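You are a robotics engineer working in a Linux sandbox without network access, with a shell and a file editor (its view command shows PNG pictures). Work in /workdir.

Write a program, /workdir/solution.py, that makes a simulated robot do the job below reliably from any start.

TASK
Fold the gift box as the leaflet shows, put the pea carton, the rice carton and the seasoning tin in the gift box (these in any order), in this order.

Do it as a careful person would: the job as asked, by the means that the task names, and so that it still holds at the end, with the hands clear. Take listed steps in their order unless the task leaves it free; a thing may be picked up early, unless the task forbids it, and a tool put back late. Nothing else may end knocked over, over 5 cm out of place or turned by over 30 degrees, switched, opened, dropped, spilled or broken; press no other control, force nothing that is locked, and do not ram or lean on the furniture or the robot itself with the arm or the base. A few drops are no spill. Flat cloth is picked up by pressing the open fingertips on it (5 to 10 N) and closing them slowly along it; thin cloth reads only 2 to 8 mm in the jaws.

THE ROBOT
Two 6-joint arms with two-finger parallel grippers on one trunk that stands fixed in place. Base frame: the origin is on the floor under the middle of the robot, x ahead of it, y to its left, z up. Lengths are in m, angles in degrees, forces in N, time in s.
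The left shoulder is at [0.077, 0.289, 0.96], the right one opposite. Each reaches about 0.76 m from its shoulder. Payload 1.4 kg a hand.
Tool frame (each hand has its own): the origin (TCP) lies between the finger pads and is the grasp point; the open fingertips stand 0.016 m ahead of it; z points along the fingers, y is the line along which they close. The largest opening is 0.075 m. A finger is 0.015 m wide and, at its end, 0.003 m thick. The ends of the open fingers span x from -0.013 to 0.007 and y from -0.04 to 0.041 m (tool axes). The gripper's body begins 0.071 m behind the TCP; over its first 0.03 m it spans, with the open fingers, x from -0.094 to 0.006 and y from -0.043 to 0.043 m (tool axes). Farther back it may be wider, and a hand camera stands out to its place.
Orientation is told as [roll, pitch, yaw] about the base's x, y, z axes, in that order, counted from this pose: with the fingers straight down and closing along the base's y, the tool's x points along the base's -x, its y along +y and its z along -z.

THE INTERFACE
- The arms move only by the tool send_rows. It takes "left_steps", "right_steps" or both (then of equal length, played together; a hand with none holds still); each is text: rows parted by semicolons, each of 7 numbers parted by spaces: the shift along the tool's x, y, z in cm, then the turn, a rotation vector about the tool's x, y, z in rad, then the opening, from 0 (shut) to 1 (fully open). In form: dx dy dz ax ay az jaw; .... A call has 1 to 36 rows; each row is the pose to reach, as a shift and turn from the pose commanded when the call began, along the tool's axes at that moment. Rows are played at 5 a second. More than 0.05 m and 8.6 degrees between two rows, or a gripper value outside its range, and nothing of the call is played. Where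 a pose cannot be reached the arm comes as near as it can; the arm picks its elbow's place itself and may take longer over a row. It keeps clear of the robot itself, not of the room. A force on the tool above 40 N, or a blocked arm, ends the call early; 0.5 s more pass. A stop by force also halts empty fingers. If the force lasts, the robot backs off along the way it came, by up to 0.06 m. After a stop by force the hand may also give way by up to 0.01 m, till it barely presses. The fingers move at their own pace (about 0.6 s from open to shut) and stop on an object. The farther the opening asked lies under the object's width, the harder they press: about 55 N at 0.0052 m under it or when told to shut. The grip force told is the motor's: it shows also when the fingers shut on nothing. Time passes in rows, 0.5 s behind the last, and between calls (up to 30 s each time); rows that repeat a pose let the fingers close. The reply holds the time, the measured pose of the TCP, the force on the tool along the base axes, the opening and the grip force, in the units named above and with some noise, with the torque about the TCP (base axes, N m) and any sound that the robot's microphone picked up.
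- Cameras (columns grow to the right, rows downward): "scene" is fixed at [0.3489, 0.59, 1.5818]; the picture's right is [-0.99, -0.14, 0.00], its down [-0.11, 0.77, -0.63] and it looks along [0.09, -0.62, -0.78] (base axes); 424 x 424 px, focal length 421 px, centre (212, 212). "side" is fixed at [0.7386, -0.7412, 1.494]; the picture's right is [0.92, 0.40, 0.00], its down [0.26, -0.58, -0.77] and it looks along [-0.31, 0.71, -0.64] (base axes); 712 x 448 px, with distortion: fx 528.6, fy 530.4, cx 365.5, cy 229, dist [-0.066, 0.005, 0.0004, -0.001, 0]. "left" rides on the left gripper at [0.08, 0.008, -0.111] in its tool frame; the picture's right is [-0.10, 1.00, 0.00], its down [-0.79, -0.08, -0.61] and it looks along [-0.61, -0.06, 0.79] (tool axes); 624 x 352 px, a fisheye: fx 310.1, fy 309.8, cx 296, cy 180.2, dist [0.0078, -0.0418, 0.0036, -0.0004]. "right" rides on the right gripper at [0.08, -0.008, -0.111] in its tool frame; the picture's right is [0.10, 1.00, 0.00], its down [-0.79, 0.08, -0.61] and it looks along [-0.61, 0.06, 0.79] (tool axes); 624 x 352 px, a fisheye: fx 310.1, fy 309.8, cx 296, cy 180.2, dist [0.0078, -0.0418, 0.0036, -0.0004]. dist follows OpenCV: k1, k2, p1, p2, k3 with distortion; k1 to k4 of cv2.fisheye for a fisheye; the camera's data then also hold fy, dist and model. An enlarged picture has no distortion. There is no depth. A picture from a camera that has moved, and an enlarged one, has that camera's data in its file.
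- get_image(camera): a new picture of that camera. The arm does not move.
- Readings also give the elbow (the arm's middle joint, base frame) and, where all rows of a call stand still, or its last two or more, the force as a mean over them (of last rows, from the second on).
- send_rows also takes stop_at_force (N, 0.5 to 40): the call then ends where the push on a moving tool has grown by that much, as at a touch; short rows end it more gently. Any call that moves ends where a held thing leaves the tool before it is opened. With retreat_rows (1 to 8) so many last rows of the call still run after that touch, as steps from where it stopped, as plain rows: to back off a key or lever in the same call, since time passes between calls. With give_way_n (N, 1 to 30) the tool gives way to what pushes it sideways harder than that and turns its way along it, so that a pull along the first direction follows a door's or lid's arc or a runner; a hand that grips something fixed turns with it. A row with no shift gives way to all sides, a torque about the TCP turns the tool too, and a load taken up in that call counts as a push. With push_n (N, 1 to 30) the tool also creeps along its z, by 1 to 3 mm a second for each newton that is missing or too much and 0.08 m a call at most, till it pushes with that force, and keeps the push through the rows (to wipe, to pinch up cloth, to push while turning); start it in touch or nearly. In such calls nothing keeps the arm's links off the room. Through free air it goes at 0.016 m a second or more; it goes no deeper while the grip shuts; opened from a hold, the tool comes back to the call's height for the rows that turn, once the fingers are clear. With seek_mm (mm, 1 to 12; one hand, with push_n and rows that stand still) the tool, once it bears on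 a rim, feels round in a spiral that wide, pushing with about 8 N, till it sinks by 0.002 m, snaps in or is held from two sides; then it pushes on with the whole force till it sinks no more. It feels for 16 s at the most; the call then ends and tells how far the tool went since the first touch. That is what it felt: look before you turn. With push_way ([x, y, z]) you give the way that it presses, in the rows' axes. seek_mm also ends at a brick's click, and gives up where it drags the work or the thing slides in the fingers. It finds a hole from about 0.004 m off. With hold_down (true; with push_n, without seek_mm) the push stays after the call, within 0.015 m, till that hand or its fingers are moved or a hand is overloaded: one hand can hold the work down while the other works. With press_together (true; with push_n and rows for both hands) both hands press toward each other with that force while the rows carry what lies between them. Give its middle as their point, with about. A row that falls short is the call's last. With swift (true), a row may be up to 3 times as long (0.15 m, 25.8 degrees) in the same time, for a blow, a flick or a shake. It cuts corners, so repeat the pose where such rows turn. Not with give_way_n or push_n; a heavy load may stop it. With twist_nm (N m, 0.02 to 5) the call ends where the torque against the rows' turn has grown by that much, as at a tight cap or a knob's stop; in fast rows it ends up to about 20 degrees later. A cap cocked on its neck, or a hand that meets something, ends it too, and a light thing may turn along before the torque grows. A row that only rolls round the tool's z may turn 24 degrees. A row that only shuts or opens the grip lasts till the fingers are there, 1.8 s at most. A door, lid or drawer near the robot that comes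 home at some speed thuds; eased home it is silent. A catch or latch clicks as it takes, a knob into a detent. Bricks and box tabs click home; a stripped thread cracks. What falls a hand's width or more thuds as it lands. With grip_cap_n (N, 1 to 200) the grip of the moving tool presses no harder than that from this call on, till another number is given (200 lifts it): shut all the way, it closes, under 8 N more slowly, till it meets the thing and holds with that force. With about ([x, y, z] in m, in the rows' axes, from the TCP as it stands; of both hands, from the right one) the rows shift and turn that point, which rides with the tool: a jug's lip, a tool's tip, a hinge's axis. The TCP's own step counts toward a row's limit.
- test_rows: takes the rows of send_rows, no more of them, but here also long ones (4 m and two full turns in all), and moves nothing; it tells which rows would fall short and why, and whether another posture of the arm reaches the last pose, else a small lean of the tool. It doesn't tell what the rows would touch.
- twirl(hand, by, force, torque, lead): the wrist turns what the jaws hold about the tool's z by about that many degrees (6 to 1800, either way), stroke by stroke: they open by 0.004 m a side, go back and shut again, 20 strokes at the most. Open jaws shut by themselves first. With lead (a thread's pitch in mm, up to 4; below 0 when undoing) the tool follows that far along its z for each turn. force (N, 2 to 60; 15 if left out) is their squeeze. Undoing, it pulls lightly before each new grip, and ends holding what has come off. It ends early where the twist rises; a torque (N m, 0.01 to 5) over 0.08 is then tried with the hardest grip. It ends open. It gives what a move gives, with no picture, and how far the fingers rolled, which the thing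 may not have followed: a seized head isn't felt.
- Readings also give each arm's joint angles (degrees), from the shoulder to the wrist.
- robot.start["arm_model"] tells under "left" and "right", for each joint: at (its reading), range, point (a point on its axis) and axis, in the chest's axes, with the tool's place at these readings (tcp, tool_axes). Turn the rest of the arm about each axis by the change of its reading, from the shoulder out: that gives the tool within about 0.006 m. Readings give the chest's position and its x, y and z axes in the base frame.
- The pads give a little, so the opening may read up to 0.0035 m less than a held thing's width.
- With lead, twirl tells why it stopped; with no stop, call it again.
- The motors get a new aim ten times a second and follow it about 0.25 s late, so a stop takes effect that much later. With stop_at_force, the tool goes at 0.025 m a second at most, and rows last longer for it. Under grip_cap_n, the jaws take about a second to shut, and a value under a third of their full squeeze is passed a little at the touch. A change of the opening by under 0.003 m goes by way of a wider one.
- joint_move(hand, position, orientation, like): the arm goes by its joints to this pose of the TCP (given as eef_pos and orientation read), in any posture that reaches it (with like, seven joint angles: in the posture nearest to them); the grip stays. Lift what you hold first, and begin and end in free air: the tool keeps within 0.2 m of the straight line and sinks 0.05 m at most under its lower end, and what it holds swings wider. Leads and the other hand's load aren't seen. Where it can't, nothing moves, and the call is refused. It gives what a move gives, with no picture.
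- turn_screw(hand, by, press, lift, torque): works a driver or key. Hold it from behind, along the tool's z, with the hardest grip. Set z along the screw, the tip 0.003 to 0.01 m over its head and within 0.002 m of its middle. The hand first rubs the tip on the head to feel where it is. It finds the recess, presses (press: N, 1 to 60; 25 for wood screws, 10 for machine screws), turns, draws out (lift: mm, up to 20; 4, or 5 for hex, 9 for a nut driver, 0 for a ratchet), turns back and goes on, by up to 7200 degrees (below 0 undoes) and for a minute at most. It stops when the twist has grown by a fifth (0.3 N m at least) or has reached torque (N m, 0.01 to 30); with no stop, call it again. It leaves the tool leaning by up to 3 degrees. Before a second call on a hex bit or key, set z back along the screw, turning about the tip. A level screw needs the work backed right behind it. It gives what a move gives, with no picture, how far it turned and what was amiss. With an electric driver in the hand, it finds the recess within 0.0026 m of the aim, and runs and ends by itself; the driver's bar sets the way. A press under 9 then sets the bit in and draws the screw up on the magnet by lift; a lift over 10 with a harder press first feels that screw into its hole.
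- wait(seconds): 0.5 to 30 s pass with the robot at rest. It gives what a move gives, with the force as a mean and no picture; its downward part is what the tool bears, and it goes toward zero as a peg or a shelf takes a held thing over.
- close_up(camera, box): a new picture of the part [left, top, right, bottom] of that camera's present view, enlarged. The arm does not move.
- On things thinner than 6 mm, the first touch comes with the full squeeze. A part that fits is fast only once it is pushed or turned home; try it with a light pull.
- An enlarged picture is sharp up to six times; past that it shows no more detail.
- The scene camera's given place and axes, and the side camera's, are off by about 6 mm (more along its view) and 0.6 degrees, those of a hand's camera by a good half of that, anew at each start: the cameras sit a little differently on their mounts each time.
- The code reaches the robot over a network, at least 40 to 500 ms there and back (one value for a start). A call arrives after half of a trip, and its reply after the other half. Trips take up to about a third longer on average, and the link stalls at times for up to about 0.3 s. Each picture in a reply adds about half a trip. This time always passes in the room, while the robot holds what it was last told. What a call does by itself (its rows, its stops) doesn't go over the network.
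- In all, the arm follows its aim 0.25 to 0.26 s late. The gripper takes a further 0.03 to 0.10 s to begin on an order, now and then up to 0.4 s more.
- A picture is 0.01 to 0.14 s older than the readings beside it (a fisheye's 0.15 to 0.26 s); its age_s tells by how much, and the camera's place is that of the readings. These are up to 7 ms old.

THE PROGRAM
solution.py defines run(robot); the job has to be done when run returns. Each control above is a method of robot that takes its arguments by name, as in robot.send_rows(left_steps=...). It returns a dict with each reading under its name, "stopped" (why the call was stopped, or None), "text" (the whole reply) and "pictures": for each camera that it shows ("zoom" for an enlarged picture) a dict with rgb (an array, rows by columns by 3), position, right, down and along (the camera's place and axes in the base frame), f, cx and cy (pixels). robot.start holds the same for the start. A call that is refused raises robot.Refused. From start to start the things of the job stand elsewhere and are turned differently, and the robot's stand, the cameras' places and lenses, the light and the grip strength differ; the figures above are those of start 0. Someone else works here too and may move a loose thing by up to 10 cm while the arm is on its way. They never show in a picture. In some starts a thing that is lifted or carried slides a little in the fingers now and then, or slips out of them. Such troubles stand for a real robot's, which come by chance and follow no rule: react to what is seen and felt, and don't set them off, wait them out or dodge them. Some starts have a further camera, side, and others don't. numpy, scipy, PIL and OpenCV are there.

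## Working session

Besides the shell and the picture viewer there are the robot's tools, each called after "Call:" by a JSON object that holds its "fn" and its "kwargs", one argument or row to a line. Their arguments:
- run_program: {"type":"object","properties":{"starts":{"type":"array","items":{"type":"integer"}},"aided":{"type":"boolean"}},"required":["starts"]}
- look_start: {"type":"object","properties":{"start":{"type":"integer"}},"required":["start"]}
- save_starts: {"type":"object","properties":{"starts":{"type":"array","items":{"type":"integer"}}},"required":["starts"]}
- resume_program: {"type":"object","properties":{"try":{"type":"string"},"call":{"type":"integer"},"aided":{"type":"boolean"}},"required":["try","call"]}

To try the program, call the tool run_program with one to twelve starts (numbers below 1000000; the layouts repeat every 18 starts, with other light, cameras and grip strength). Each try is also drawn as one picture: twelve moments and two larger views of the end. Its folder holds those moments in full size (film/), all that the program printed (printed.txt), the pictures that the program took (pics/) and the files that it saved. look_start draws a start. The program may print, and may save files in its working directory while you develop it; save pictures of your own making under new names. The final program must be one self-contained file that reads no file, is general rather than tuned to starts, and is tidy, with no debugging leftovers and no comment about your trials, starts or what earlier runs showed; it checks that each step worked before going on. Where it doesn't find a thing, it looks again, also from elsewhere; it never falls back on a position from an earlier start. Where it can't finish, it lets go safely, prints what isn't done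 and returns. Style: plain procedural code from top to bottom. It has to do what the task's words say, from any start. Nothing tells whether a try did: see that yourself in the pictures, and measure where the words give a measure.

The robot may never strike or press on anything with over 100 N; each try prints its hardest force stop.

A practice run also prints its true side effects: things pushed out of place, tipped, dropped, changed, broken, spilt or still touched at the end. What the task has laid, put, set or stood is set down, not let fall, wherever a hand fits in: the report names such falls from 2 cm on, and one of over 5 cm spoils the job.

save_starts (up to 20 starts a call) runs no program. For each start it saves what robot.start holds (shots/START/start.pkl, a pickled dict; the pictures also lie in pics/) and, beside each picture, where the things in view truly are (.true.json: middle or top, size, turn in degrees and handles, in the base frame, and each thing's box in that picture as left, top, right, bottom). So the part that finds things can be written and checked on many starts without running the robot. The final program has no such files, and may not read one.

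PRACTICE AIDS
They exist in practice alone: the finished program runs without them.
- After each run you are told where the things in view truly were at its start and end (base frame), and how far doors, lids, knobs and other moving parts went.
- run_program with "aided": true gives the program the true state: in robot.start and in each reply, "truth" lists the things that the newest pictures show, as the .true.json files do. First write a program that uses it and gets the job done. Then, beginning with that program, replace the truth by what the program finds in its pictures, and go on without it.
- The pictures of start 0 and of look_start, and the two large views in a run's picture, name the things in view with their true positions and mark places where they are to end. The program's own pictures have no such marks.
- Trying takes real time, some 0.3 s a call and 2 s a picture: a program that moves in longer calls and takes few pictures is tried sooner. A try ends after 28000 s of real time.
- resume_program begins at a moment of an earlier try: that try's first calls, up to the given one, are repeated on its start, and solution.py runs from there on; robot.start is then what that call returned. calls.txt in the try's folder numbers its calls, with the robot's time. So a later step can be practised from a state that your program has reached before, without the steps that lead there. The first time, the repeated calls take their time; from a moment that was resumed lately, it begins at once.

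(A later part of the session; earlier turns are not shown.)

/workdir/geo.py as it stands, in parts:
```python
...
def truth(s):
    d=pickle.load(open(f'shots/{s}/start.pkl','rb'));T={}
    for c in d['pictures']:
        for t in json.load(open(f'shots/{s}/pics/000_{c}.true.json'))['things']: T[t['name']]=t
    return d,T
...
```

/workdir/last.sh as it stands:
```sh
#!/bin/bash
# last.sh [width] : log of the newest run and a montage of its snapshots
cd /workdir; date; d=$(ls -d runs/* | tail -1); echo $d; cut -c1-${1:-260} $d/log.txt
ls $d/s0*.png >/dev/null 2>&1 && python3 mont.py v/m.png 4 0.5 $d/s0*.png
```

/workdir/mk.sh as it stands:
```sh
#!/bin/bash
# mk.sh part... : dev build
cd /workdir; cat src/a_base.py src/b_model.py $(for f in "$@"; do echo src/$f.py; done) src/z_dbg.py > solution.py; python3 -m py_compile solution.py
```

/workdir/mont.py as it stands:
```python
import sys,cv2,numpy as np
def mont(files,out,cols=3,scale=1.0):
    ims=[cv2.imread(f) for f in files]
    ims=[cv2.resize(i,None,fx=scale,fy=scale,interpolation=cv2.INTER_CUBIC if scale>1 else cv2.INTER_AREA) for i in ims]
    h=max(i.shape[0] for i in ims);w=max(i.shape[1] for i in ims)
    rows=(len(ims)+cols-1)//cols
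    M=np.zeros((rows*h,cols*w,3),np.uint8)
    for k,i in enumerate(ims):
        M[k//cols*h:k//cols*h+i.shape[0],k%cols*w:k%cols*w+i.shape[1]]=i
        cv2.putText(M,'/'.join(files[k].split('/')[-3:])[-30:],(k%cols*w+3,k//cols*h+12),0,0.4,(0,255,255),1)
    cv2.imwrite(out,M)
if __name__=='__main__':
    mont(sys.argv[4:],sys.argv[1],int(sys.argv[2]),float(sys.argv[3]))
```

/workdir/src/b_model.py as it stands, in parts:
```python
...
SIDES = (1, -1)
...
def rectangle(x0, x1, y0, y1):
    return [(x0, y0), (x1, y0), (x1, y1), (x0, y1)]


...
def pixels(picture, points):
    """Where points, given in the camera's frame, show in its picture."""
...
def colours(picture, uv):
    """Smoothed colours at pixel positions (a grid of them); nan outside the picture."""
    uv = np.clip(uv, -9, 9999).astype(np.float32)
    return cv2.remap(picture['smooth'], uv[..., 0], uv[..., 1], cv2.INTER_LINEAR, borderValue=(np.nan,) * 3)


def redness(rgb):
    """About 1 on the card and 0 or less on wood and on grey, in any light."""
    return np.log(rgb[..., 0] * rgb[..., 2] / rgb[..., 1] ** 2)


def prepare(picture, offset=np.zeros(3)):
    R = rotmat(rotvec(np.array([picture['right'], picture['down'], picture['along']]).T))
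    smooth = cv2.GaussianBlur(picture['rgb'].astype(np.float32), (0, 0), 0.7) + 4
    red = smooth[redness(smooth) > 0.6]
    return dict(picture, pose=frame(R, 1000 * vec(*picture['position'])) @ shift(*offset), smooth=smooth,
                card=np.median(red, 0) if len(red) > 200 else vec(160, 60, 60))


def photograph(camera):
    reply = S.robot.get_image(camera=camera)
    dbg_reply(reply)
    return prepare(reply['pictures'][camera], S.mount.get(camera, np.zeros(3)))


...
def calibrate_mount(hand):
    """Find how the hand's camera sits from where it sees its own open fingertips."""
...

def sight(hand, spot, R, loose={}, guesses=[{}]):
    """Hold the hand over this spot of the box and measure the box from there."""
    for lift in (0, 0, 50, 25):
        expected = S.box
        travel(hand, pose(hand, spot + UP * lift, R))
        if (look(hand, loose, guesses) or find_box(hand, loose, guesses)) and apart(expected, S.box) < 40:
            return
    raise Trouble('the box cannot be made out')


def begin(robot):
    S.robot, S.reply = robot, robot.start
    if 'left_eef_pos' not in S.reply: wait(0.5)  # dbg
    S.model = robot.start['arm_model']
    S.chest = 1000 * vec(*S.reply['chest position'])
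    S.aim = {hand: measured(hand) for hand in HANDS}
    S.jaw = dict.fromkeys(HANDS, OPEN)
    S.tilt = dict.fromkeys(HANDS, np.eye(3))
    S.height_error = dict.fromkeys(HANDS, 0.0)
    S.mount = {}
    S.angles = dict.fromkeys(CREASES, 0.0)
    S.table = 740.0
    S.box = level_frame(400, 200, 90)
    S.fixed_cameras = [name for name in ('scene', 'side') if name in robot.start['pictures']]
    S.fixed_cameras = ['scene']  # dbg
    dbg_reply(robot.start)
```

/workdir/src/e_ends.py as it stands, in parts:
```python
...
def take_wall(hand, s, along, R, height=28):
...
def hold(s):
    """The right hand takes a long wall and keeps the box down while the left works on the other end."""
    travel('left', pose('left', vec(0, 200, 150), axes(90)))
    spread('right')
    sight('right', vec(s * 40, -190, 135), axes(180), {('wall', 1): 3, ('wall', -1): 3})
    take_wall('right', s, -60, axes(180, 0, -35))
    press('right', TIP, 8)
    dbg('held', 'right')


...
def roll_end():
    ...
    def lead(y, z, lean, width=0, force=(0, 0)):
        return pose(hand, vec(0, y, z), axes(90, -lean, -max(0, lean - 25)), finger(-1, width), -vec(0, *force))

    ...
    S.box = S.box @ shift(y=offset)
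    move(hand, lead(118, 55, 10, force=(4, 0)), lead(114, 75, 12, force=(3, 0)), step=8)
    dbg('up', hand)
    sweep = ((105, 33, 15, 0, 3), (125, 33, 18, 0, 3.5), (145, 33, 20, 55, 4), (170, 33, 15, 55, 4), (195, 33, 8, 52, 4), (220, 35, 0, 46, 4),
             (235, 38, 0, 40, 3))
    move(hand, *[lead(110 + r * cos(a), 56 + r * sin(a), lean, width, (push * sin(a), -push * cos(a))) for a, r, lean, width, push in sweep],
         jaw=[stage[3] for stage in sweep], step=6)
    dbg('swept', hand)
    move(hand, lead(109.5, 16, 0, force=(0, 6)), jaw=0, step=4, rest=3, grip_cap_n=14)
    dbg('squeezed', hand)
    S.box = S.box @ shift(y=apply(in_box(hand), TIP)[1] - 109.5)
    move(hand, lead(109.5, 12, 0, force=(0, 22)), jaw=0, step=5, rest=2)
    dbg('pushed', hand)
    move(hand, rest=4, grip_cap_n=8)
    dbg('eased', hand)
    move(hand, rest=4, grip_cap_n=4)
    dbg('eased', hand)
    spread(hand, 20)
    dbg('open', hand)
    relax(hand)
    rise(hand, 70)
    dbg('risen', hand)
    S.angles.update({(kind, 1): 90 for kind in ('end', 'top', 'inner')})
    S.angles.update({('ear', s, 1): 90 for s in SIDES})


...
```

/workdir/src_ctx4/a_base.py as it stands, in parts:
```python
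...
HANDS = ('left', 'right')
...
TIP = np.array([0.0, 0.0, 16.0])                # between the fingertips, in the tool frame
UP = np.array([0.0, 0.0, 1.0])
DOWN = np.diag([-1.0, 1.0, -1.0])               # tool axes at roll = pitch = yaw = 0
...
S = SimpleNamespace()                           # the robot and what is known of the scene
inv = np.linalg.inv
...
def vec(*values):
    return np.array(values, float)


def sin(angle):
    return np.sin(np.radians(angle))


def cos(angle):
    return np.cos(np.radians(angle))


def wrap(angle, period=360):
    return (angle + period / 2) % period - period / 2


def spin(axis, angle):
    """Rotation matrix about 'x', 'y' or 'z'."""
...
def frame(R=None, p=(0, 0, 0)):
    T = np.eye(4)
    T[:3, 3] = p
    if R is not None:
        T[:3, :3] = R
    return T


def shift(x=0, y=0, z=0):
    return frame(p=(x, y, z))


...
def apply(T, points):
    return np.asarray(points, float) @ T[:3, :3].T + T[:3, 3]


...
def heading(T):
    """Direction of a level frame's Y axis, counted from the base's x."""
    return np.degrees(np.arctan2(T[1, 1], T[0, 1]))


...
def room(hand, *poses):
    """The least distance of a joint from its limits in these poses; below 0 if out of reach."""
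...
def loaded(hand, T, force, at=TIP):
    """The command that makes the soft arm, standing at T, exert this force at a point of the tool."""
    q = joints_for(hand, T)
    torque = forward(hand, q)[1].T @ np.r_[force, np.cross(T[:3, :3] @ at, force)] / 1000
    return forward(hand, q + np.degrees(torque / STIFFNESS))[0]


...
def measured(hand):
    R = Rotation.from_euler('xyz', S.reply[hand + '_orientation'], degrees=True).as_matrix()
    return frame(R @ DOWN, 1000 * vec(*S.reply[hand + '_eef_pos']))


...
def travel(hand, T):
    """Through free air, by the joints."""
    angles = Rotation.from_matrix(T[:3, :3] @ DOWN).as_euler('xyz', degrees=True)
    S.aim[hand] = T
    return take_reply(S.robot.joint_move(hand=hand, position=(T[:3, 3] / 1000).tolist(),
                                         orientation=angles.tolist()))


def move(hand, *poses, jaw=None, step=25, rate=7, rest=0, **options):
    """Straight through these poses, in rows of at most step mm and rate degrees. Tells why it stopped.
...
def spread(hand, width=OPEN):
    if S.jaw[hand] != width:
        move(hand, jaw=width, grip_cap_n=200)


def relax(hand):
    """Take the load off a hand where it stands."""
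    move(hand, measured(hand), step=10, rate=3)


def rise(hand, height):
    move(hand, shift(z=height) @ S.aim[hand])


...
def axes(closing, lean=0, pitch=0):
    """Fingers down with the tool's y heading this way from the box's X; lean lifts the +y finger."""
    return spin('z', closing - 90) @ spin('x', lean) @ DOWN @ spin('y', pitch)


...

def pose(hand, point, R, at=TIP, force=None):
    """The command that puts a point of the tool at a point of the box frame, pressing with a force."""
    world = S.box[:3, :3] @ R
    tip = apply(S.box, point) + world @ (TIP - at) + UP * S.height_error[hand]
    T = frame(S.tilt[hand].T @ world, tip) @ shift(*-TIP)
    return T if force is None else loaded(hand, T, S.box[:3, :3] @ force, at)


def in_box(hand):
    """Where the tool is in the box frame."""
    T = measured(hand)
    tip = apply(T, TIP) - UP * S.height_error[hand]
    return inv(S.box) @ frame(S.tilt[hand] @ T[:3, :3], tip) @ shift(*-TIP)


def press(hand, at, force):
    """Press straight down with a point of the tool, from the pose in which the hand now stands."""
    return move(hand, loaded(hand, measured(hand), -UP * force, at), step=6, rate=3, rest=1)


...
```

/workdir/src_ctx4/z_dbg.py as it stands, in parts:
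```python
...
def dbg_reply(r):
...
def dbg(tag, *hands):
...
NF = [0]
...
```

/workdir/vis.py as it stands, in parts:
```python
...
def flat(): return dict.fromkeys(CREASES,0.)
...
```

Call:
{"fn": "resume_program", "kwargs": {
  "try": "033_start14",
  "call": 122,
  "aided": true
}}

```text
start 14: the program ran to its end; ended at 247 s after 22 calls; force stops 0; side effects: gift front is still touched; picture: runs/040_start14/film.png
truly, at the start (base frame, m): gift box middle [0.41, 0.142, 0.741], turned -94.0 degrees; pea carton middle [0.53, -0.313, 0.772], turned -153.0 degrees; gift box inside top [0.414, 0.142, 0.743], turned -94.0 degrees; rice carton middle [0.492, -0.238, 0.772], turned -153.0 degrees; seasoning tin middle [0.615, -0.223, 0.772], turned 117.0 degrees; gift box front wall middle [0.314, 0.149, 0.741], turned to 0.0 degrees (shut 90.0, open 0.0); gift box right front ear middle [0.306, 0.008, 0.741], turned to 0.0 degrees (shut 90.0, open 0.0); gift box right outer wall middle [0.401, 0.003, 0.741], turned to 0.0 degrees (shut 90.0, open 0.0); gift box right wall top middle [0.399, -0.027, 0.741], turned to 0.0 degrees (shut 90.0, open 0.0); gift box right inner wall middle [0.397, -0.056, 0.741], turned to 0.0 degrees (shut 90.0, open 0.0); gift box back wall middle [0.505, 0.136, 0.741], turned to 0.0 degrees (shut 90.0, open 0.0); gift box right back ear middle [0.495, -0.004, 0.741], turned to 0.0 degrees (shut 90.0, open 0.0); gift box left front ear middle [0.325, 0.289, 0.741], turned to 0.0 degrees (shut 90.0, open 0.0); gift box left outer wall middle [0.419, 0.282, 0.741], turned to 0.0 degrees (shut 90.0, open 0.0); gift box left wall top middle [0.421, 0.312, 0.741], turned to 0.0 degrees (shut 90.0, open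 0.0); gift box left back ear middle [0.513, 0.277, 0.741], turned to 0.0 degrees (shut 90.0, open 0.0)
truly, at the end (base frame, m): gift box middle [0.346, 0.227, 0.741], turned 88.0 degrees; pea carton middle [0.53, -0.313, 0.772], turned -153.0 degrees; gift box inside top [0.342, 0.227, 0.743], turned 88.0 degrees; rice carton middle [0.492, -0.238, 0.772], turned -153.0 degrees; seasoning tin middle [0.615, -0.223, 0.772], turned 117.0 degrees; gift box left front ear middle [0.412, 0.085, 0.767], turned to -1.0 degrees (shut 90.0, open 0.0); gift box right wall top middle [0.349, 0.337, 0.796], turned to 70.1 degrees (shut 90.0, open 0.0); gift box front wall middle [0.415, 0.225, 0.768], turned to 89.4 degrees (shut 90.0, open 0.0); gift box right inner wall middle [0.349, 0.333, 0.771], turned to 106.8 degrees (shut 90.0, open 0.0); gift box left outer wall middle [0.342, 0.087, 0.742], turned to 0.7 degrees (shut 90.0, open 0.0); gift box right outer wall middle [0.349, 0.341, 0.768], turned to 89.6 degrees (shut 90.0, open 0.0); gift box right front ear middle [0.387, 0.336, 0.767], turned to 89.6 degrees (shut 90.0, open 0.0); gift box right back ear middle [0.309, 0.338, 0.769], turned to 89.6 degrees (shut 90.0, open 0.0); gift box left wall top middle [0.341, 0.057, 0.742], turned to 1.2 degrees (shut 90.0, open 0.0); gift box left inner wall middle [0.341, 0.028, 0.744], turned to 1.3 degrees (shut 90.0, open 0.0); gift box left back ear middle [0.26, 0.091, 0.766], turned to -21.6 degrees (shut 90.0, open 0.0)
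truly, parts that move: gift box front wall turns from 90 (shut) to 0 (open) degrees: 0 at the start, 0 to 89.9 on the way, 89.4 at the end; gift box right front ear turns from 90 (shut) to 0 (open) degrees: 0 at the start, 0 to 90 on the way, 89.6 at the end; gift box right outer wall turns from 90 (shut) to 0 (open) degrees: 0 at the start, 0 to 90.5 on the way, 89.6 at the end; gift box right wall top turns from 90 (shut) to 0 (open) degrees: 0 at the start, -0.1 to 95.5 on the way, 70.1 at the end; gift box right inner wall turns from 90 (shut) to 0 (open) degrees: 0 at the start, 0 to 108 on the way, 106.8 at the end; gift box back wall turns from 90 (shut) to 0 (open) degrees: 0 at the start, 0 to 86 on the way, 86 at the end; gift box right back ear turns from 90 (shut) to 0 (open) degrees: 0 at the start, 0 to 90 on the way, 89.6 at the end; gift box left front ear turns from 90 (shut) to 0 (open) degrees: 0 at the start, -1.1 to 0 on the way, -1 at the end
```

```bash
cd /workdir && ./last.sh 300 | tail -n +8
```

```text
 224 swept | l tip [ -1.2 109.5  27.1] lean 0.0 F [ 1. -1.  1.] o40.6 g1 | box [345, 227, 741] h89 t0 e--?-22 e-+=89 e++=90 E+=88 i+=56 t+=93 w-=86 w+=89
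 227 squeezed | l tip [ -1.4 105.9  14.8] lean -0.9 F [-1. -0.  5.] o24.4 g13 | box [346, 228, 741] h88 t0 e--?-22 e-+=90 e++=90 E+=89 i+=65 t+=96 w-=86 w+=89
 229 pushed | l tip [ -1.9 108.2  12.8] lean -0.9 F [ 1.  1. 20.] o24.4 g12 | box [346, 228, 741] h88 t0 e--?-22 e-+=90 e++=90 E+=89 i+=65 t+=95 w-=86 w+=90
 231 eased | l tip [ -1.9 108.1  12.6] lean -0.8 F [ 1.  2. 20.] o24.4 g10 | box [346, 228, 741] h88 t0 e--?-22 e-+=90 e++=90 E+=89 i+=66 t+=95 w-=86 w+=90
 232 eased | l tip [ -2.3 107.6   5.5] lean -0.7 F [ 1.  1. 18.] o26.4 g4 | box [346, 228, 741] h88 t0 e--?-22 e-+=90 e++=90 E+=89 i+=67 t+=94 w-=86 w+=90
   !! ['stopped in row 1 (left hand): the held thing left the tool; the commanded pose is now the measured one']
 234 open | l tip [ -2.4 109.    8.2] lean -0.6 F [-0. -0. -0.] o23.2 g1 | box [346, 228, 742] h88 t0 e--?-22 e-+=89 e++=90 E+=89 i+=86 t+=80 w-=86 w+=90
   !! ['stopped in row 1 (left hand): the held thing left the tool; the commanded pose is now the measured one']
 236 risen | l tip [ -4.6 112.8  74.9] lean -0.1 F [-0.  0. -1.] o19.7 g0 | box [346, 227, 742] h89 t0 e--?-22 e-+=90 e++=90 E+=90 i+=108 t+=70 w-=86 w+=89
 244 top | l tip [ -2.9 110.4  60.3] lean -0.7 F [ 2. -0. 22.] o70.2 g0 | box [346, 227, 742] h88 t0 e--?-22 e-+=90 e++=90 E+=90 i+=106 t+=71 w-=86 w+=90
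 247 done | l tip [ -5.4 111.5 116.5] lean -1.2 F [-0. -1. -0.] o70.5 g0 | box [346, 227, 741] h88 t0 e--=-22 e-+=90 e++=90 E+=90 i+=107 t+=70 w-?86 w+=89
```

```bash
cd /workdir && python3 - <<'E'
s=open('src/e_ends.py').read()
i=s.index("    move(hand, lead(109.5, 16, 0, force=(0, 6))"); j=s.index("    S.angles.update({(kind, 1)")
s=s[:i]+'''    while move(hand, lead(109.5, 22, 0), jaw=0, step=4, rest=3, grip_cap_n=200):
        pass
    dbg('squeezed', hand)
    S.box = S.box @ shift(y=apply(in_box(hand), TIP)[1] - 109.5)
    move(hand, lead(109.5, 22, 0, force=(0, 24)), jaw=0, step=5, rest=2, grip_cap_n=12)
    dbg('pushed', hand)
    move(hand, rest=4, grip_cap_n=8)
    dbg('eased', hand)
    move(hand, rest=4, grip_cap_n=5)
    dbg('eased', hand)
    relax(hand)
    spread(hand, 30)
    dbg('open', hand)
    rise(hand, 80)
    dbg('risen', hand)
'''+s[j:]
open('src/e_ends.py','w').write(s)
E
./mk.sh c_drag d_walls e_ends state x2
```

```text
(no output)
```

Call:
{"fn": "resume_program", "kwargs": {
  "try": "033_start14",
  "call": 122,
  "aided": true
}}

```text
start 14: the program ran to its end; ended at 246 s after 22 calls; force stops 0; side effects: gift front is still touched; picture: runs/041_start14/film.png
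truly, at the start (base frame, m): gift box middle [0.41, 0.142, 0.741], turned -94.0 degrees; pea carton middle [0.53, -0.313, 0.772], turned -153.0 degrees; gift box inside top [0.414, 0.142, 0.743], turned -94.0 degrees; rice carton middle [0.492, -0.238, 0.772], turned -153.0 degrees; seasoning tin middle [0.615, -0.223, 0.772], turned 117.0 degrees; gift box front wall middle [0.314, 0.149, 0.741], turned to 0.0 degrees (shut 90.0, open 0.0); gift box right front ear middle [0.306, 0.008, 0.741], turned to 0.0 degrees (shut 90.0, open 0.0); gift box right outer wall middle [0.401, 0.003, 0.741], turned to 0.0 degrees (shut 90.0, open 0.0); gift box right wall top middle [0.399, -0.027, 0.741], turned to 0.0 degrees (shut 90.0, open 0.0); gift box right inner wall middle [0.397, -0.056, 0.741], turned to 0.0 degrees (shut 90.0, open 0.0); gift box back wall middle [0.505, 0.136, 0.741], turned to 0.0 degrees (shut 90.0, open 0.0); gift box right back ear middle [0.495, -0.004, 0.741], turned to 0.0 degrees (shut 90.0, open 0.0); gift box left front ear middle [0.325, 0.289, 0.741], turned to 0.0 degrees (shut 90.0, open 0.0); gift box left outer wall middle [0.419, 0.282, 0.741], turned to 0.0 degrees (shut 90.0, open 0.0); gift box left wall top middle [0.421, 0.312, 0.741], turned to 0.0 degrees (shut 90.0, open 0.0); gift box left back ear middle [0.513, 0.277, 0.741], turned to 0.0 degrees (shut 90.0, open 0.0)
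truly, at the end (base frame, m): gift box middle [0.345, 0.228, 0.742], turned 88.0 degrees; pea carton middle [0.53, -0.313, 0.772], turned -153.0 degrees; gift box inside top [0.341, 0.228, 0.743], turned 88.0 degrees; rice carton middle [0.492, -0.238, 0.772], turned -153.0 degrees; seasoning tin middle [0.615, -0.223, 0.772], turned 117.0 degrees; gift box left front ear middle [0.411, 0.086, 0.767], turned to -1.0 degrees (shut 90.0, open 0.0); gift box right wall top middle [0.348, 0.338, 0.795], turned to 87.3 degrees (shut 90.0, open 0.0); gift box front wall middle [0.415, 0.226, 0.768], turned to 89.5 degrees (shut 90.0, open 0.0); gift box right inner wall middle [0.348, 0.335, 0.769], turned to 91.9 degrees (shut 90.0, open 0.0); gift box right outer wall middle [0.348, 0.342, 0.768], turned to 89.4 degrees (shut 90.0, open 0.0); gift box left outer wall middle [0.342, 0.088, 0.742], turned to 0.8 degrees (shut 90.0, open 0.0); gift box right front ear middle [0.387, 0.337, 0.767], turned to 89.6 degrees (shut 90.0, open 0.0); gift box right back ear middle [0.308, 0.339, 0.769], turned to 89.6 degrees (shut 90.0, open 0.0); gift box left wall top middle [0.341, 0.058, 0.742], turned to 1.2 degrees (shut 90.0, open 0.0); gift box left inner wall middle [0.34, 0.029, 0.744], turned to 1.3 degrees (shut 90.0, open 0.0); gift box left back ear middle [0.26, 0.092, 0.766], turned to -21.6 degrees (shut 90.0, open 0.0)
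truly, parts that move: gift box front wall turns from 90 (shut) to 0 (open) degrees: 0 at the start, 0 to 89.9 on the way, 89.5 at the end; gift box right front ear turns from 90 (shut) to 0 (open) degrees: 0 at the start, 0 to 90 on the way, 89.6 at the end; gift box right outer wall turns from 90 (shut) to 0 (open) degrees: 0 at the start, 0 to 90.5 on the way, 89.4 at the end; gift box right wall top turns from 90 (shut) to 0 (open) degrees: 0 at the start, -0.1 to 88.4 on the way, 87.3 at the end; gift box right inner wall turns from 90 (shut) to 0 (open) degrees: 0 at the start, 0 to 104 on the way, 91.9 at the end; gift box back wall turns from 90 (shut) to 0 (open) degrees: 0 at the start, 0 to 87.8 on the way, 85.8 at the end; gift box right back ear turns from 90 (shut) to 0 (open) degrees: 0 at the start, 0 to 90 on the way, 89.6 at the end; gift box left front ear turns from 90 (shut) to 0 (open) degrees: 0 at the start, -1.1 to 0 on the way, -1 at the end
```

```bash
cd /workdir && ./last.sh 300 | tail -n +8
```

```text
 224 swept | l tip [ -0.2 108.7  27.7] lean -0.3 F [ 0. -1.  1.] o40.6 g1 | box [345, 227, 741] h89 t0 e--?-22 e-+=89 e++=90 E+=88 i+=59 t+=88 w-=86 w+=89
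 226 squeezed | l tip [  0.6 111.9  26.9] lean 0.4 F [-0.  0.  2.] o8.7 g52 | box [345, 228, 741] h88 t0 e--?-22 e-+=90 e++=90 E+=90 i+=104 t+=76 w-=86 w+=89
   !! ['heard: click, click']
 228 pushed | l tip [ -0.3 110.9  19.6] lean 0.6 F [-0. -1. 20.] o9.3 g14 | box [345, 228, 741] h88 t0 e--?-22 e-+=90 e++=90 E+=90 i+=100 t+=81 w-=86 w+=89
 230 eased | l tip [ -0.7 111.3  14.8] lean 0.6 F [-0. -1. 14.] o9.3 g11 | box [345, 228, 741] h88 t0 e--?-22 e-+=90 e++=90 E+=90 i+=99 t+=82 w-=86 w+=89
 232 eased | l tip [ -1.3 110.6   6.7] lean 0.6 F [ 1.  1. 12.] o9.3 g6 | box [345, 228, 741] h88 t0 e--?-22 e-+=90 e++=90 E+=90 i+=98 t+=82 w-=86 w+=89
 234 open | l tip [ -0.8 111.6   8.4] lean 0.9 F [ 1. -0.  0.] o30.4 g0 | box [345, 228, 742] h88 t0 e--?-22 e-+=90 e++=90 E+=90 i+=98 t+=82 w-=86 w+=89
 236 risen | l tip [ -4.6 109.9  84. ] lean 0.8 F [-2. -0. -1.] o30.4 g0 | box [345, 228, 742] h88 t0 e--?-22 e-+=90 e++=90 E+=90 i+=98 t+=82 w-=86 w+=89
 243 top | l tip [ -3.8 109.9  58.6] lean -0.8 F [ 2. -1. 22.] o70.5 g0 | box [345, 228, 741] h88 t0 e--?-22 e-+=90 e++=90 E+=90 i+=92 t+=87 w-=86 w+=90
 246 done | l tip [ -6.8 111.3 114.5] lean -1.3 F [-1.  0. -1.] o70.5 g0 | box [345, 228, 742] h88 t0 e--=-22 e-+=90 e++=90 E+=89 i+=92 t+=87 w-?86 w+=90
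```

```bash
cd /workdir
python3 - <<'E'
s=open('src/a_base.py').read()
i=s.index("def pose(hand"); j=s.index("def press(")
s=s[:i]+'''def command(hand, T):
    """What the arm has to read when its tool truly is at T."""
    return frame(S.tilt[hand].T @ T[:3, :3], apply(T, TIP) + UP * S.height_error[hand]) @ shift(*-TIP)


def actual(hand):
    """Where the tool truly is."""
    T = measured(hand)
    return frame(S.tilt[hand] @ T[:3, :3], apply(T, TIP) - UP * S.height_error[hand]) @ shift(*-TIP)


def in_box(hand):
    return inv(S.box) @ actual(hand)


def pose(hand, point, R, at=TIP, force=None):
    """The command that puts a point of the tool at a point of the box frame, pressing with a force."""
    T = command(hand, S.box @ frame(R, point) @ shift(*-at))
    return T if force is None else loaded(hand, T, S.box[:3, :3] @ force, at)


'''+s[j:]
s=s.replace("""    dbg_reply(reply)
    if reply.get('stopped'):""","""    dbg_reply(reply)
    S.clicks += sum(line.count('click') for line in reply['text'].splitlines() if line.startswith('heard'))
    if reply.get('stopped'):""")
open('src/a_base.py','w').write(s)
s=open('src/b_model.py').read()
s=s.replace("    S.mount = {}\n","    S.mount, S.goods, S.clicks = {}, {}, 0\n")
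s=s.replace("    dbg_reply(robot.start)","    S.wood = {hand: wood_tint(prepare(robot.start['pictures'][hand])) for hand in HANDS if hand in robot.start['pictures']}\n    dbg_reply(robot.start)")
s=s.replace("def sight(hand, spot, R, loose={}, guesses=[{}]):","def sight(hand, spot, R, loose={}, guesses=[{}]):")
open('src/b_model.py','w').write(s)
s=open('src/e_ends.py').read()
s=s.replace("""    move(hand, rest=4, grip_cap_n=8)
    dbg('eased', hand)
    move(hand, rest=4, grip_cap_n=5)
    dbg('eased', hand)
""","""    move(hand, rest=4, grip_cap_n=8)
    dbg('eased', hand)
""")
s=s.replace("vec(s * 40, -190, 135)","vec(s * 40, -200, 135)").replace("take_wall('right', s, -60, axes(180, 0, -35))","take_wall('right', s, -55, axes(180, 0, -30))")
open('src/e_ends.py','w').write(s)
E
cat > src/f_goods.py <<'E'


# ---------------------------------------------------------------- the goods and how they look

PEAS, RICE, TIN = GOODS = ('pea carton', 'rice carton', 'seasoning tin')
TALL = 44
WIDTH = {PEAS: 44, RICE: 44, TIN: 50}
TINTS = {PEAS: (-0.45, -0.1), RICE: (0, -0.48), TIN: (-0.15, 0.27), 'card': (0.56, 0.23), 'wood': (0, 0)}


def corners(name):
    """The corners of a thing, from its middle; a carton's length lies along X."""
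    ring = [(25 * cos(a), 25 * sin(a)) for a in range(0, 360, 15)] if name == TIN else rectangle(-47.5, 47.5, -22, 22)
    return np.array([(x, y, side * TALL / 2) for x, y in ring for side in SIDES])


def tint(rgb):
    return np.log(rgb[..., [0, 2]] / rgb[..., 1:2])


def wood_tint(picture):
    """The table's colour in this camera: the warmer half of what shows where the table is."""
    x, y = np.meshgrid(np.arange(310, 520, 10), np.arange(-300, 500, 10))
    rgb = colours(picture, pixels(picture, apply(inv(picture['pose']), np.dstack([x, y, 0 * x + S.table]))))
    tints = tint(rgb[redness(rgb) < 0.3])
    warmth = tints[:, 0] - tints[:, 1]
    return np.median(tints[warmth >= np.median(warmth)], 0)


def shadow(picture, points):
    """The pixels that a convex body with these corners covers."""
    uv = np.clip(pixels(picture, apply(inv(picture['pose']), points)), -2000, 2000)
    hull = cv2.convexHull(np.round(16 * uv).astype(np.int32))
    return cv2.fillConvexPoly(np.zeros(picture['rgb'].shape[:2], np.uint8), hull, 1, shift=4).view(bool)


def grow(mask, reach):
    return cv2.dilate(mask.astype(np.uint8), np.ones((2 * reach + 1,) * 2, np.uint8)).view(bool)


def sort_pixels(hand):
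    """A new picture, placed where the hand truly is, with a mask for each colour and one for what is hidden."""
    picture = photograph(hand)
    picture['pose'] = actual(hand) @ inv(measured(hand)) @ picture['pose']
    own = [[(6, 36 * s, 19), (6, 43 * s, 19), (6, 66 * s, -56), (6, 50 * s, -85), (-70, 35 * s, -62)] for s in SIDES]
    own.append([(8, y, z) for y in (-52, 0, 52) for z in (-62, -95)])
    hidden = grow(np.any([shadow(picture, apply(actual(hand), part)) for part in own], 0)
                  | (picture['smooth'].max(-1) < 16), 5)
    tints = tint(picture['smooth']) - S.wood[hand]
    nearest = np.argmin([np.linalg.norm(tints - colour, axis=-1) for colour in TINTS.values()], 0)
    return dict(picture, hidden=hidden, **{name: (nearest == k) & ~hidden for k, name in enumerate(TINTS)})


def blobs(mask):
    """The larger patches of a mask, each filled out to its convex hull; the largest first."""
    clean = cv2.morphologyEx(mask.astype(np.uint8), cv2.MORPH_OPEN, np.ones((3, 3), np.uint8))
    count, labels, stats, _ = cv2.connectedComponentsWithStats(grow(clean, 2).astype(np.uint8))
    return [cv2.fillConvexPoly(np.zeros_like(clean), cv2.convexHull(cv2.findNonZero(clean * (labels == k))), 1).view(bool)
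            for k in 1 + np.argsort(-stats[1:, cv2.CC_STAT_AREA])[:6] if stats[k, cv2.CC_STAT_AREA] > 250]


def fit_good(picture, name, blob, unknown):
    """The pose in which a thing's outline best matches a patch of its colour, and how well (1 at best)."""
    level = S.table + 7 + TALL / 2
    x, y = np.meshgrid(np.arange(150, 800, 6), np.arange(-550, 450, 6))
    uv = pixels(picture, apply(inv(picture['pose']), np.dstack([x, y, 0 * x + level])))
    miss = np.linalg.norm(uv - np.mean(np.nonzero(blob), 1)[::-1], axis=-1)
    if miss.min() > 8:
        return None, 0
    gain, points = np.where(blob, 1, np.where(unknown, 0, -1)).astype(np.int8), corners(name)
    place = lambda v: frame(spin('z', v[3]), v[:3])
    score = lambda v: gain[shadow(picture, apply(place(v), points))].sum() / blob.sum() - 0.01 * ((v[2] - level) / 8) ** 2
    toward = vec(x.flat[miss.argmin()], y.flat[miss.argmin()], level) - picture['pose'][:3, 3]
    v = max([np.r_[picture['pose'][:3, 3] + toward, yaw] for yaw in range(0, 180, 15)], key=score)
    best, ways = score(v), np.vstack([np.eye(4)[[0, 1, 3]], np.r_[toward / np.linalg.norm(toward), 0]])
    for step in (12, 6, 3, 1.5, 0.7):
        for _ in range(6):
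            better = max([v + step * side * way for way in ways for side in SIDES], key=score)
            if score(better) <= best:
                break
            v, best = better, score(better)
    covered = shadow(picture, apply(place(v), points))
    overlap = (covered & blob).sum()
    return place(v), min(overlap / ((covered & ~unknown) | blob).sum(), 1.5 * overlap / covered.sum())


def find_goods(names):
    """Look for these things with the right hand's camera. Tells which of them it made out."""
    picture = sort_pixels('right')
    patches = {name: blobs(picture[name]) for name in (PEAS, RICE)}
    cartons = np.any([picture['hidden']] + [found[0] for found in patches.values() if found], 0)
    patches[TIN] = blobs(picture[TIN] & ~grow(cartons, 2))
    seen = []
    for name in names:
        unknown = cartons | picture['card'] & False
        place, match = max([fit_good(picture, name, blob, unknown) for blob in patches[name]],
                           key=lambda fit: fit[1], default=(None, 0))
        dbg_good(picture, name, place, match)
        if match > 0.7:
            S.goods[name] = place
            seen.append(name)
    return seen


def survey_goods(names):
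    spread('right')
    missing = set(names)
    for x, y, yaw in ((310, -170, 0), (430, -170, 0), (330, -330, 0), (330, 0, 20), (420, -300, 60), (400, 20, 45)):
        if missing:
            travel('right', frame(spin('z', yaw) @ DOWN, (x, y, S.table + 240)))
            missing -= set(find_goods(missing))
    return not missing
E
cat >> src/z_dbg.py <<'E'
def dbg_good(pic, name, place, match):
    NF[0] += 1; t = TR.get(name)
    s = 'good%d %s match %.2f' % (NF[0], name[:4], match)
    if place is not None:
        s += ' at %s yaw %.0f' % (place[:3, 3], heading(place) - 90)
        if t: s += ' err %s %.0f%s' % (place[:3, 3] - 1000 * vec(*t['centre']), wrap(heading(place) - 90 - t['yaw'], 180), '' if name in SEEN else '?')
    dbg(s)
    im = pic['rgb'][:, :, ::-1].copy(); im[pic['hidden']] //= 2
    for mask, col in ((pic[name], (255, 0, 0)), (None if place is None else shadow(pic, apply(place, corners(name))), (255, 0, 255))):
        if mask is not None: cv2.drawContours(im, cv2.findContours(mask.astype(np.uint8), cv2.RETR_LIST, cv2.CHAIN_APPROX_NONE)[0], -1, col, 1)
    cv2.putText(im, '%.2f' % match, (5, 340), 0, 0.7, (0, 255, 255), 2); cv2.imwrite('g%03d.png' % NF[0], im)
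    pickle.dump(dict(pic={k: v for k, v in pic.items() if k in ('rgb', 'position', 'right', 'down', 'along', 'f', 'fy', 'cx', 'cy', 'dist', 'model')}, S={k: v for k, v in vars(S).items() if k not in ('robot', 'reply', 'dbgcam')}, reply={k: v for k, v in S.reply.items() if k != 'pictures'}, name=name, truth=t), open('good%03d.pkl' % NF[0], 'wb'))
E
./mk.sh c_drag d_walls e_ends f_goods state x2
cat > t12.py <<'E'
import sys,os,time;sys.path.insert(0,'/workdir')
from geo import truth
import warnings;warnings.simplefilter('ignore')
D=[truth(s) for s in range(18)]
os.system('rm -rf /tmp/g; mkdir /tmp/g');os.chdir('/tmp/g')
import solution as m,numpy as np
from solution import *
for s in range(18):
    d,T=D[s]
    class R:
        start=d
        def get_image(camera): return d
    m.begin(R);m.TR.update(T);m.SEEN.update(T)
    t=time.time();m.calibrate_mount('right');m.dbg('start %d'%s);find_goods(GOODS);m.dbg('t %.1f'%(time.time()-t))
for x, y, yaw in ((310, -170, 0), (430, -170, 0), (330, -330, 0), (330, 0, 20), (420, -300, 60), (400, 20, 45)): print(room('right',frame(spin('z', yaw) @ DOWN, (x, y, S.table + 240))))
E
python3 t12.py; grep -v '!!' /tmp/g/log.txt | cut -c5-120
```

```text
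11.548460084384885
-1.2572401028779154
11.79476328984697
-3.6467715631401347
6.881887562568181
-50
 mount right [-6.5 -4.9 14.4] [-0.7  1.6  0.5 -1.6]
 start 0
 good1 pea  match 0.00
 good2 rice match 0.97 at [ 436.2 -228.   763.1] yaw 49 err [18.2 14.  -8.9] -7
 good3 seas match 0.16 at [ 175.5 -259.   772.4] yaw -6 err [-342.5  -89.     0.4] 28
 t 0.3
 mount right [ 0.7  0.3 -7.5] [ 0.3 -0.2 -0.2  0.2]
 start 1
 good4 pea  match 0.81 at [ 440.9 -251.9  765.4] yaw 86 err [ -9.1 -22.9  -6.6] 4
 good5 rice match 0.00
 good6 seas match 0.25 at [ 477.3 -362.5  761.9] yaw 3 err [  2.3 -13.5 -10.1] 11
 t 0.2
 mount right [ 0.5  3.5 -3.8] [ 0.1  0.1 -0.1 -0.1]
 start 2
 good7 pea  match 0.73 at [ 444. -184.  769.] yaw 48 err [-55.  -7.  -3.] -76
 good8 rice match 0.97 at [ 408.1 -241.2  773.2] yaw -231 err [-20.9 -17.2   1.2] 5
 good9 seas match 0.90 at [ 376.3 -109.1  749.4] yaw -9 err [-22.7  -5.1 -22.6] -43
 t 0.3
 start 3
 good10 pea  match 0.98 at [ 404.9 -121.1  766.4] yaw -236 err [ 9.9  1.9 -5.6] 2
 good11 rice match 0.98 at [475.7 -71.4 767.8] yaw -236 err [10.7  5.6 -4.2] 2
 good12 seas match 0.45 at [211.5 168.1 777. ] yaw 24 err [-282.5  365.1    5. ] -9
 t 0.3
 mount right [ 3.3 -1.2 -9.6] [ 0.2  1.6 -0.2 -1.6]
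 start 4
 good13 pea  match 0.94 at [ 378.7 -221.9  765.6] yaw -240 err [ -0.3 -18.9  -6.4] -1
 good14 rice match 0.96 at [ 297.3 -260.   776. ] yaw -242 err [ -9.7 -14.    4. ] -2
 good15 seas match 0.93 at [ 278.6 -137.9  770.3] yaw 8 err [ -5.4 -13.9  -1.7] -23
 t 0.3
 mount right [2.6 2.  9.4] [-0.4  1.2  0.4 -1.1]
 start 5
 good16 pea  match 0.94 at [ 536.9 -188.7  762.9] yaw -1 err [22.9  1.3 -9.1] -4
 good17 rice match 0.52 at [ 515.9 -260.7  770.9] yaw 63 err [-3.1 13.3 -1.1] 60
 good18 seas match 0.96 at [ 416.3 -237.5  762.7] yaw 12 err [15.3  1.5 -9.3] -81
 t 0.3
 mount right [-1.6 -3.2 -1.3] [-0.1  1.4  0.  -1.5]
 start 6
 good19 pea  match 0.28 at [ 413.6 -324.   761.4] yaw 14 err [-23.4  37.  -10.6] 8
 good20 rice match 0.90 at [ 405.  -235.2  755.6] yaw 9 err [-23.   42.8 -16.4] 3
 good21 seas match 0.02 at [786. 338. 769.] yaw 11 err [238. 645.  -3.] -85
 t 0.2
 mount right [-1.3 -0.   0.4] [-0.  -0.1 -0.   0.1]
 start 7
 good22 pea  match 0.98 at [ 459.8 -290.8  770.8] yaw 2 err [-4.2 11.2 -1.2] -2
 good23 rice match 0.98 at [ 457.8 -196.1  763.1] yaw 4 err [-0.2 22.9 -8.9] 0
 good24 seas match 0.00
 t 0.2
 mount right [-3.  -3.2 -5.5] [ 0.1  0.7 -0.1 -0.8]
 start 8
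 good25 pea  match 0.00
 good26 rice match 0.00
 good27 seas match 0.97 at [ 515.8 -117.9  762.7] yaw 14 err [ 4.8 31.1 -9.3] -22
 t 0.2
 mount right [5.8 1.  0.4] [ 0.   0.1  0.1 -0.1]
 start 9
 good28 pea  match 0.65 at [ 519.2 -178.5  771.5] yaw 5 err [ 1.2 19.5 -0.5] 74
 good29 rice match 0.00
 good30 seas match 0.48 at [ 153.7 -126.7  774.8] yaw 12 err [-445.3  164.3    2.8] -9
 t 0.2
 mount right [-2.5  0.5 -0.1] [ 0.  -0.4 -0.   0.4]
 start 10
 good31 pea  match 0.80 at [ 528.4 -207.5  768.6] yaw -206 err [ -7.6 -35.5  -3.4] 6
 good32 rice match 0.97 at [ 491.7 -261.4  761.8] yaw -210 err [ -1.3 -18.4 -10.2] 1
 good33 seas match 0.89 at [ 414.5 -164.   757.2] yaw 12 err [ -0.5 -16.  -14.8] -47
 t 0.3
 mount right [ 2.  -2.4  0.3] [ 0.  -0.3  0.   0.3]
 start 11
 good34 pea  match 0.98 at [ 453.  -301.2  771. ] yaw -3 err [ 8.  10.8 -1. ] -1
 good35 rice match 0.98 at [ 459.3 -211.2  768.6] yaw -184 err [11.3 16.8 -3.4] -2
 good36 seas match 0.43 at [213.  -90.5 770.7] yaw 3 err [-349.   183.5   -1.3] -85
 t 0.2
 start 12
 good37 pea  match 0.19 at [ 476.  -181.4  754.3] yaw 19 err [-37.   17.6 -17.7] 80
 good38 rice match 0.98 at [ 435.4 -237.6  763.7] yaw -239 err [-4.6  2.4 -8.3] 2
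 good39 seas match 0.98 at [ 412.6 -115.2  765.1] yaw 22 err [-7.4  2.8 -6.9] -6
 t 0.5
 mount right [-1.1 -1.9 -4.8] [ 0.1 -0.1 -0.2  0. ]
 start 13
 good40 pea  match 0.00
 good41 rice match 0.49 at [ 503.6 -316.6  764.3] yaw 33 err [ 3.6 45.4 -7.7] -81
 good42 seas match 0.98 at [ 490.6 -218.7  767.3] yaw 13 err [ 0.6 20.3 -4.7] -11
 t 0.2
 mount right [ 0.2 -0.9  0.5] [-0.  -0.2  0.   0.1]
 start 14
 good43 pea  match 0.25 at [ 513.2 -318.9  758.1] yaw 33 err [-16.8  -5.9 -13.9] 6
 good44 rice match 0.86 at [ 484.7 -235.5  756.4] yaw 33 err [ -7.3   2.5 -15.6] 6
 good45 seas match 0.03 at [767.1  87.9 769.5] yaw 2 err [152.1 310.9  -2.5] 64
 t 0.2
 mount right [-2.  -2.5  3.5] [-0.1 -0.1  0.1  0. ]
 start 15
 good46 pea  match 0.94 at [ 480.4 -129.4  761.3] yaw 47 err [ -1.6  -6.4 -10.7] -1
 good47 rice match 0.94 at [417.7 -70.5 759.6] yaw 50 err [ -2.3  -3.5 -12.4] 2
 good48 seas match 0.90 at [528.8 -16.  754.9] yaw -6 err [  0.8  -8.  -17.1] 36
 t 0.3
 mount right [-0.4 -1.1 -1.3] [-0.   0.4 -0.  -0.4]
 start 16
 good49 pea  match 0.28 at [ 502.3 -197.5  771. ] yaw 25 err [-33.7  -0.5  -1. ] -76
 good50 rice match 0.97 at [ 436.9 -227.3  765.3] yaw -258 err [-16.1 -15.3  -6.7] 1
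 good51 seas match 0.89 at [459.4 -99.4 756.2] yaw 14 err [-14.6  -8.4 -15.8] 2
 t 0.3
 mount right [-1.  -2.3 -6.3] [ 0.1  0.4 -0.2 -0.4]
 start 17
 good52 pea  match 0.86 at [335.7 -95.3 763.3] yaw 71 err [ 7.7 18.7 -8.7] -1
 good53 rice match 0.97 at [ 416.  -122.7  765.7] yaw 71 err [ 8.  17.3 -6.3] -1
 good54 seas match 0.94 at [ 333.7 -218.7  762.3] yaw -25 err [ 1.7 18.3 -9.7] -7
 t 0.3
```

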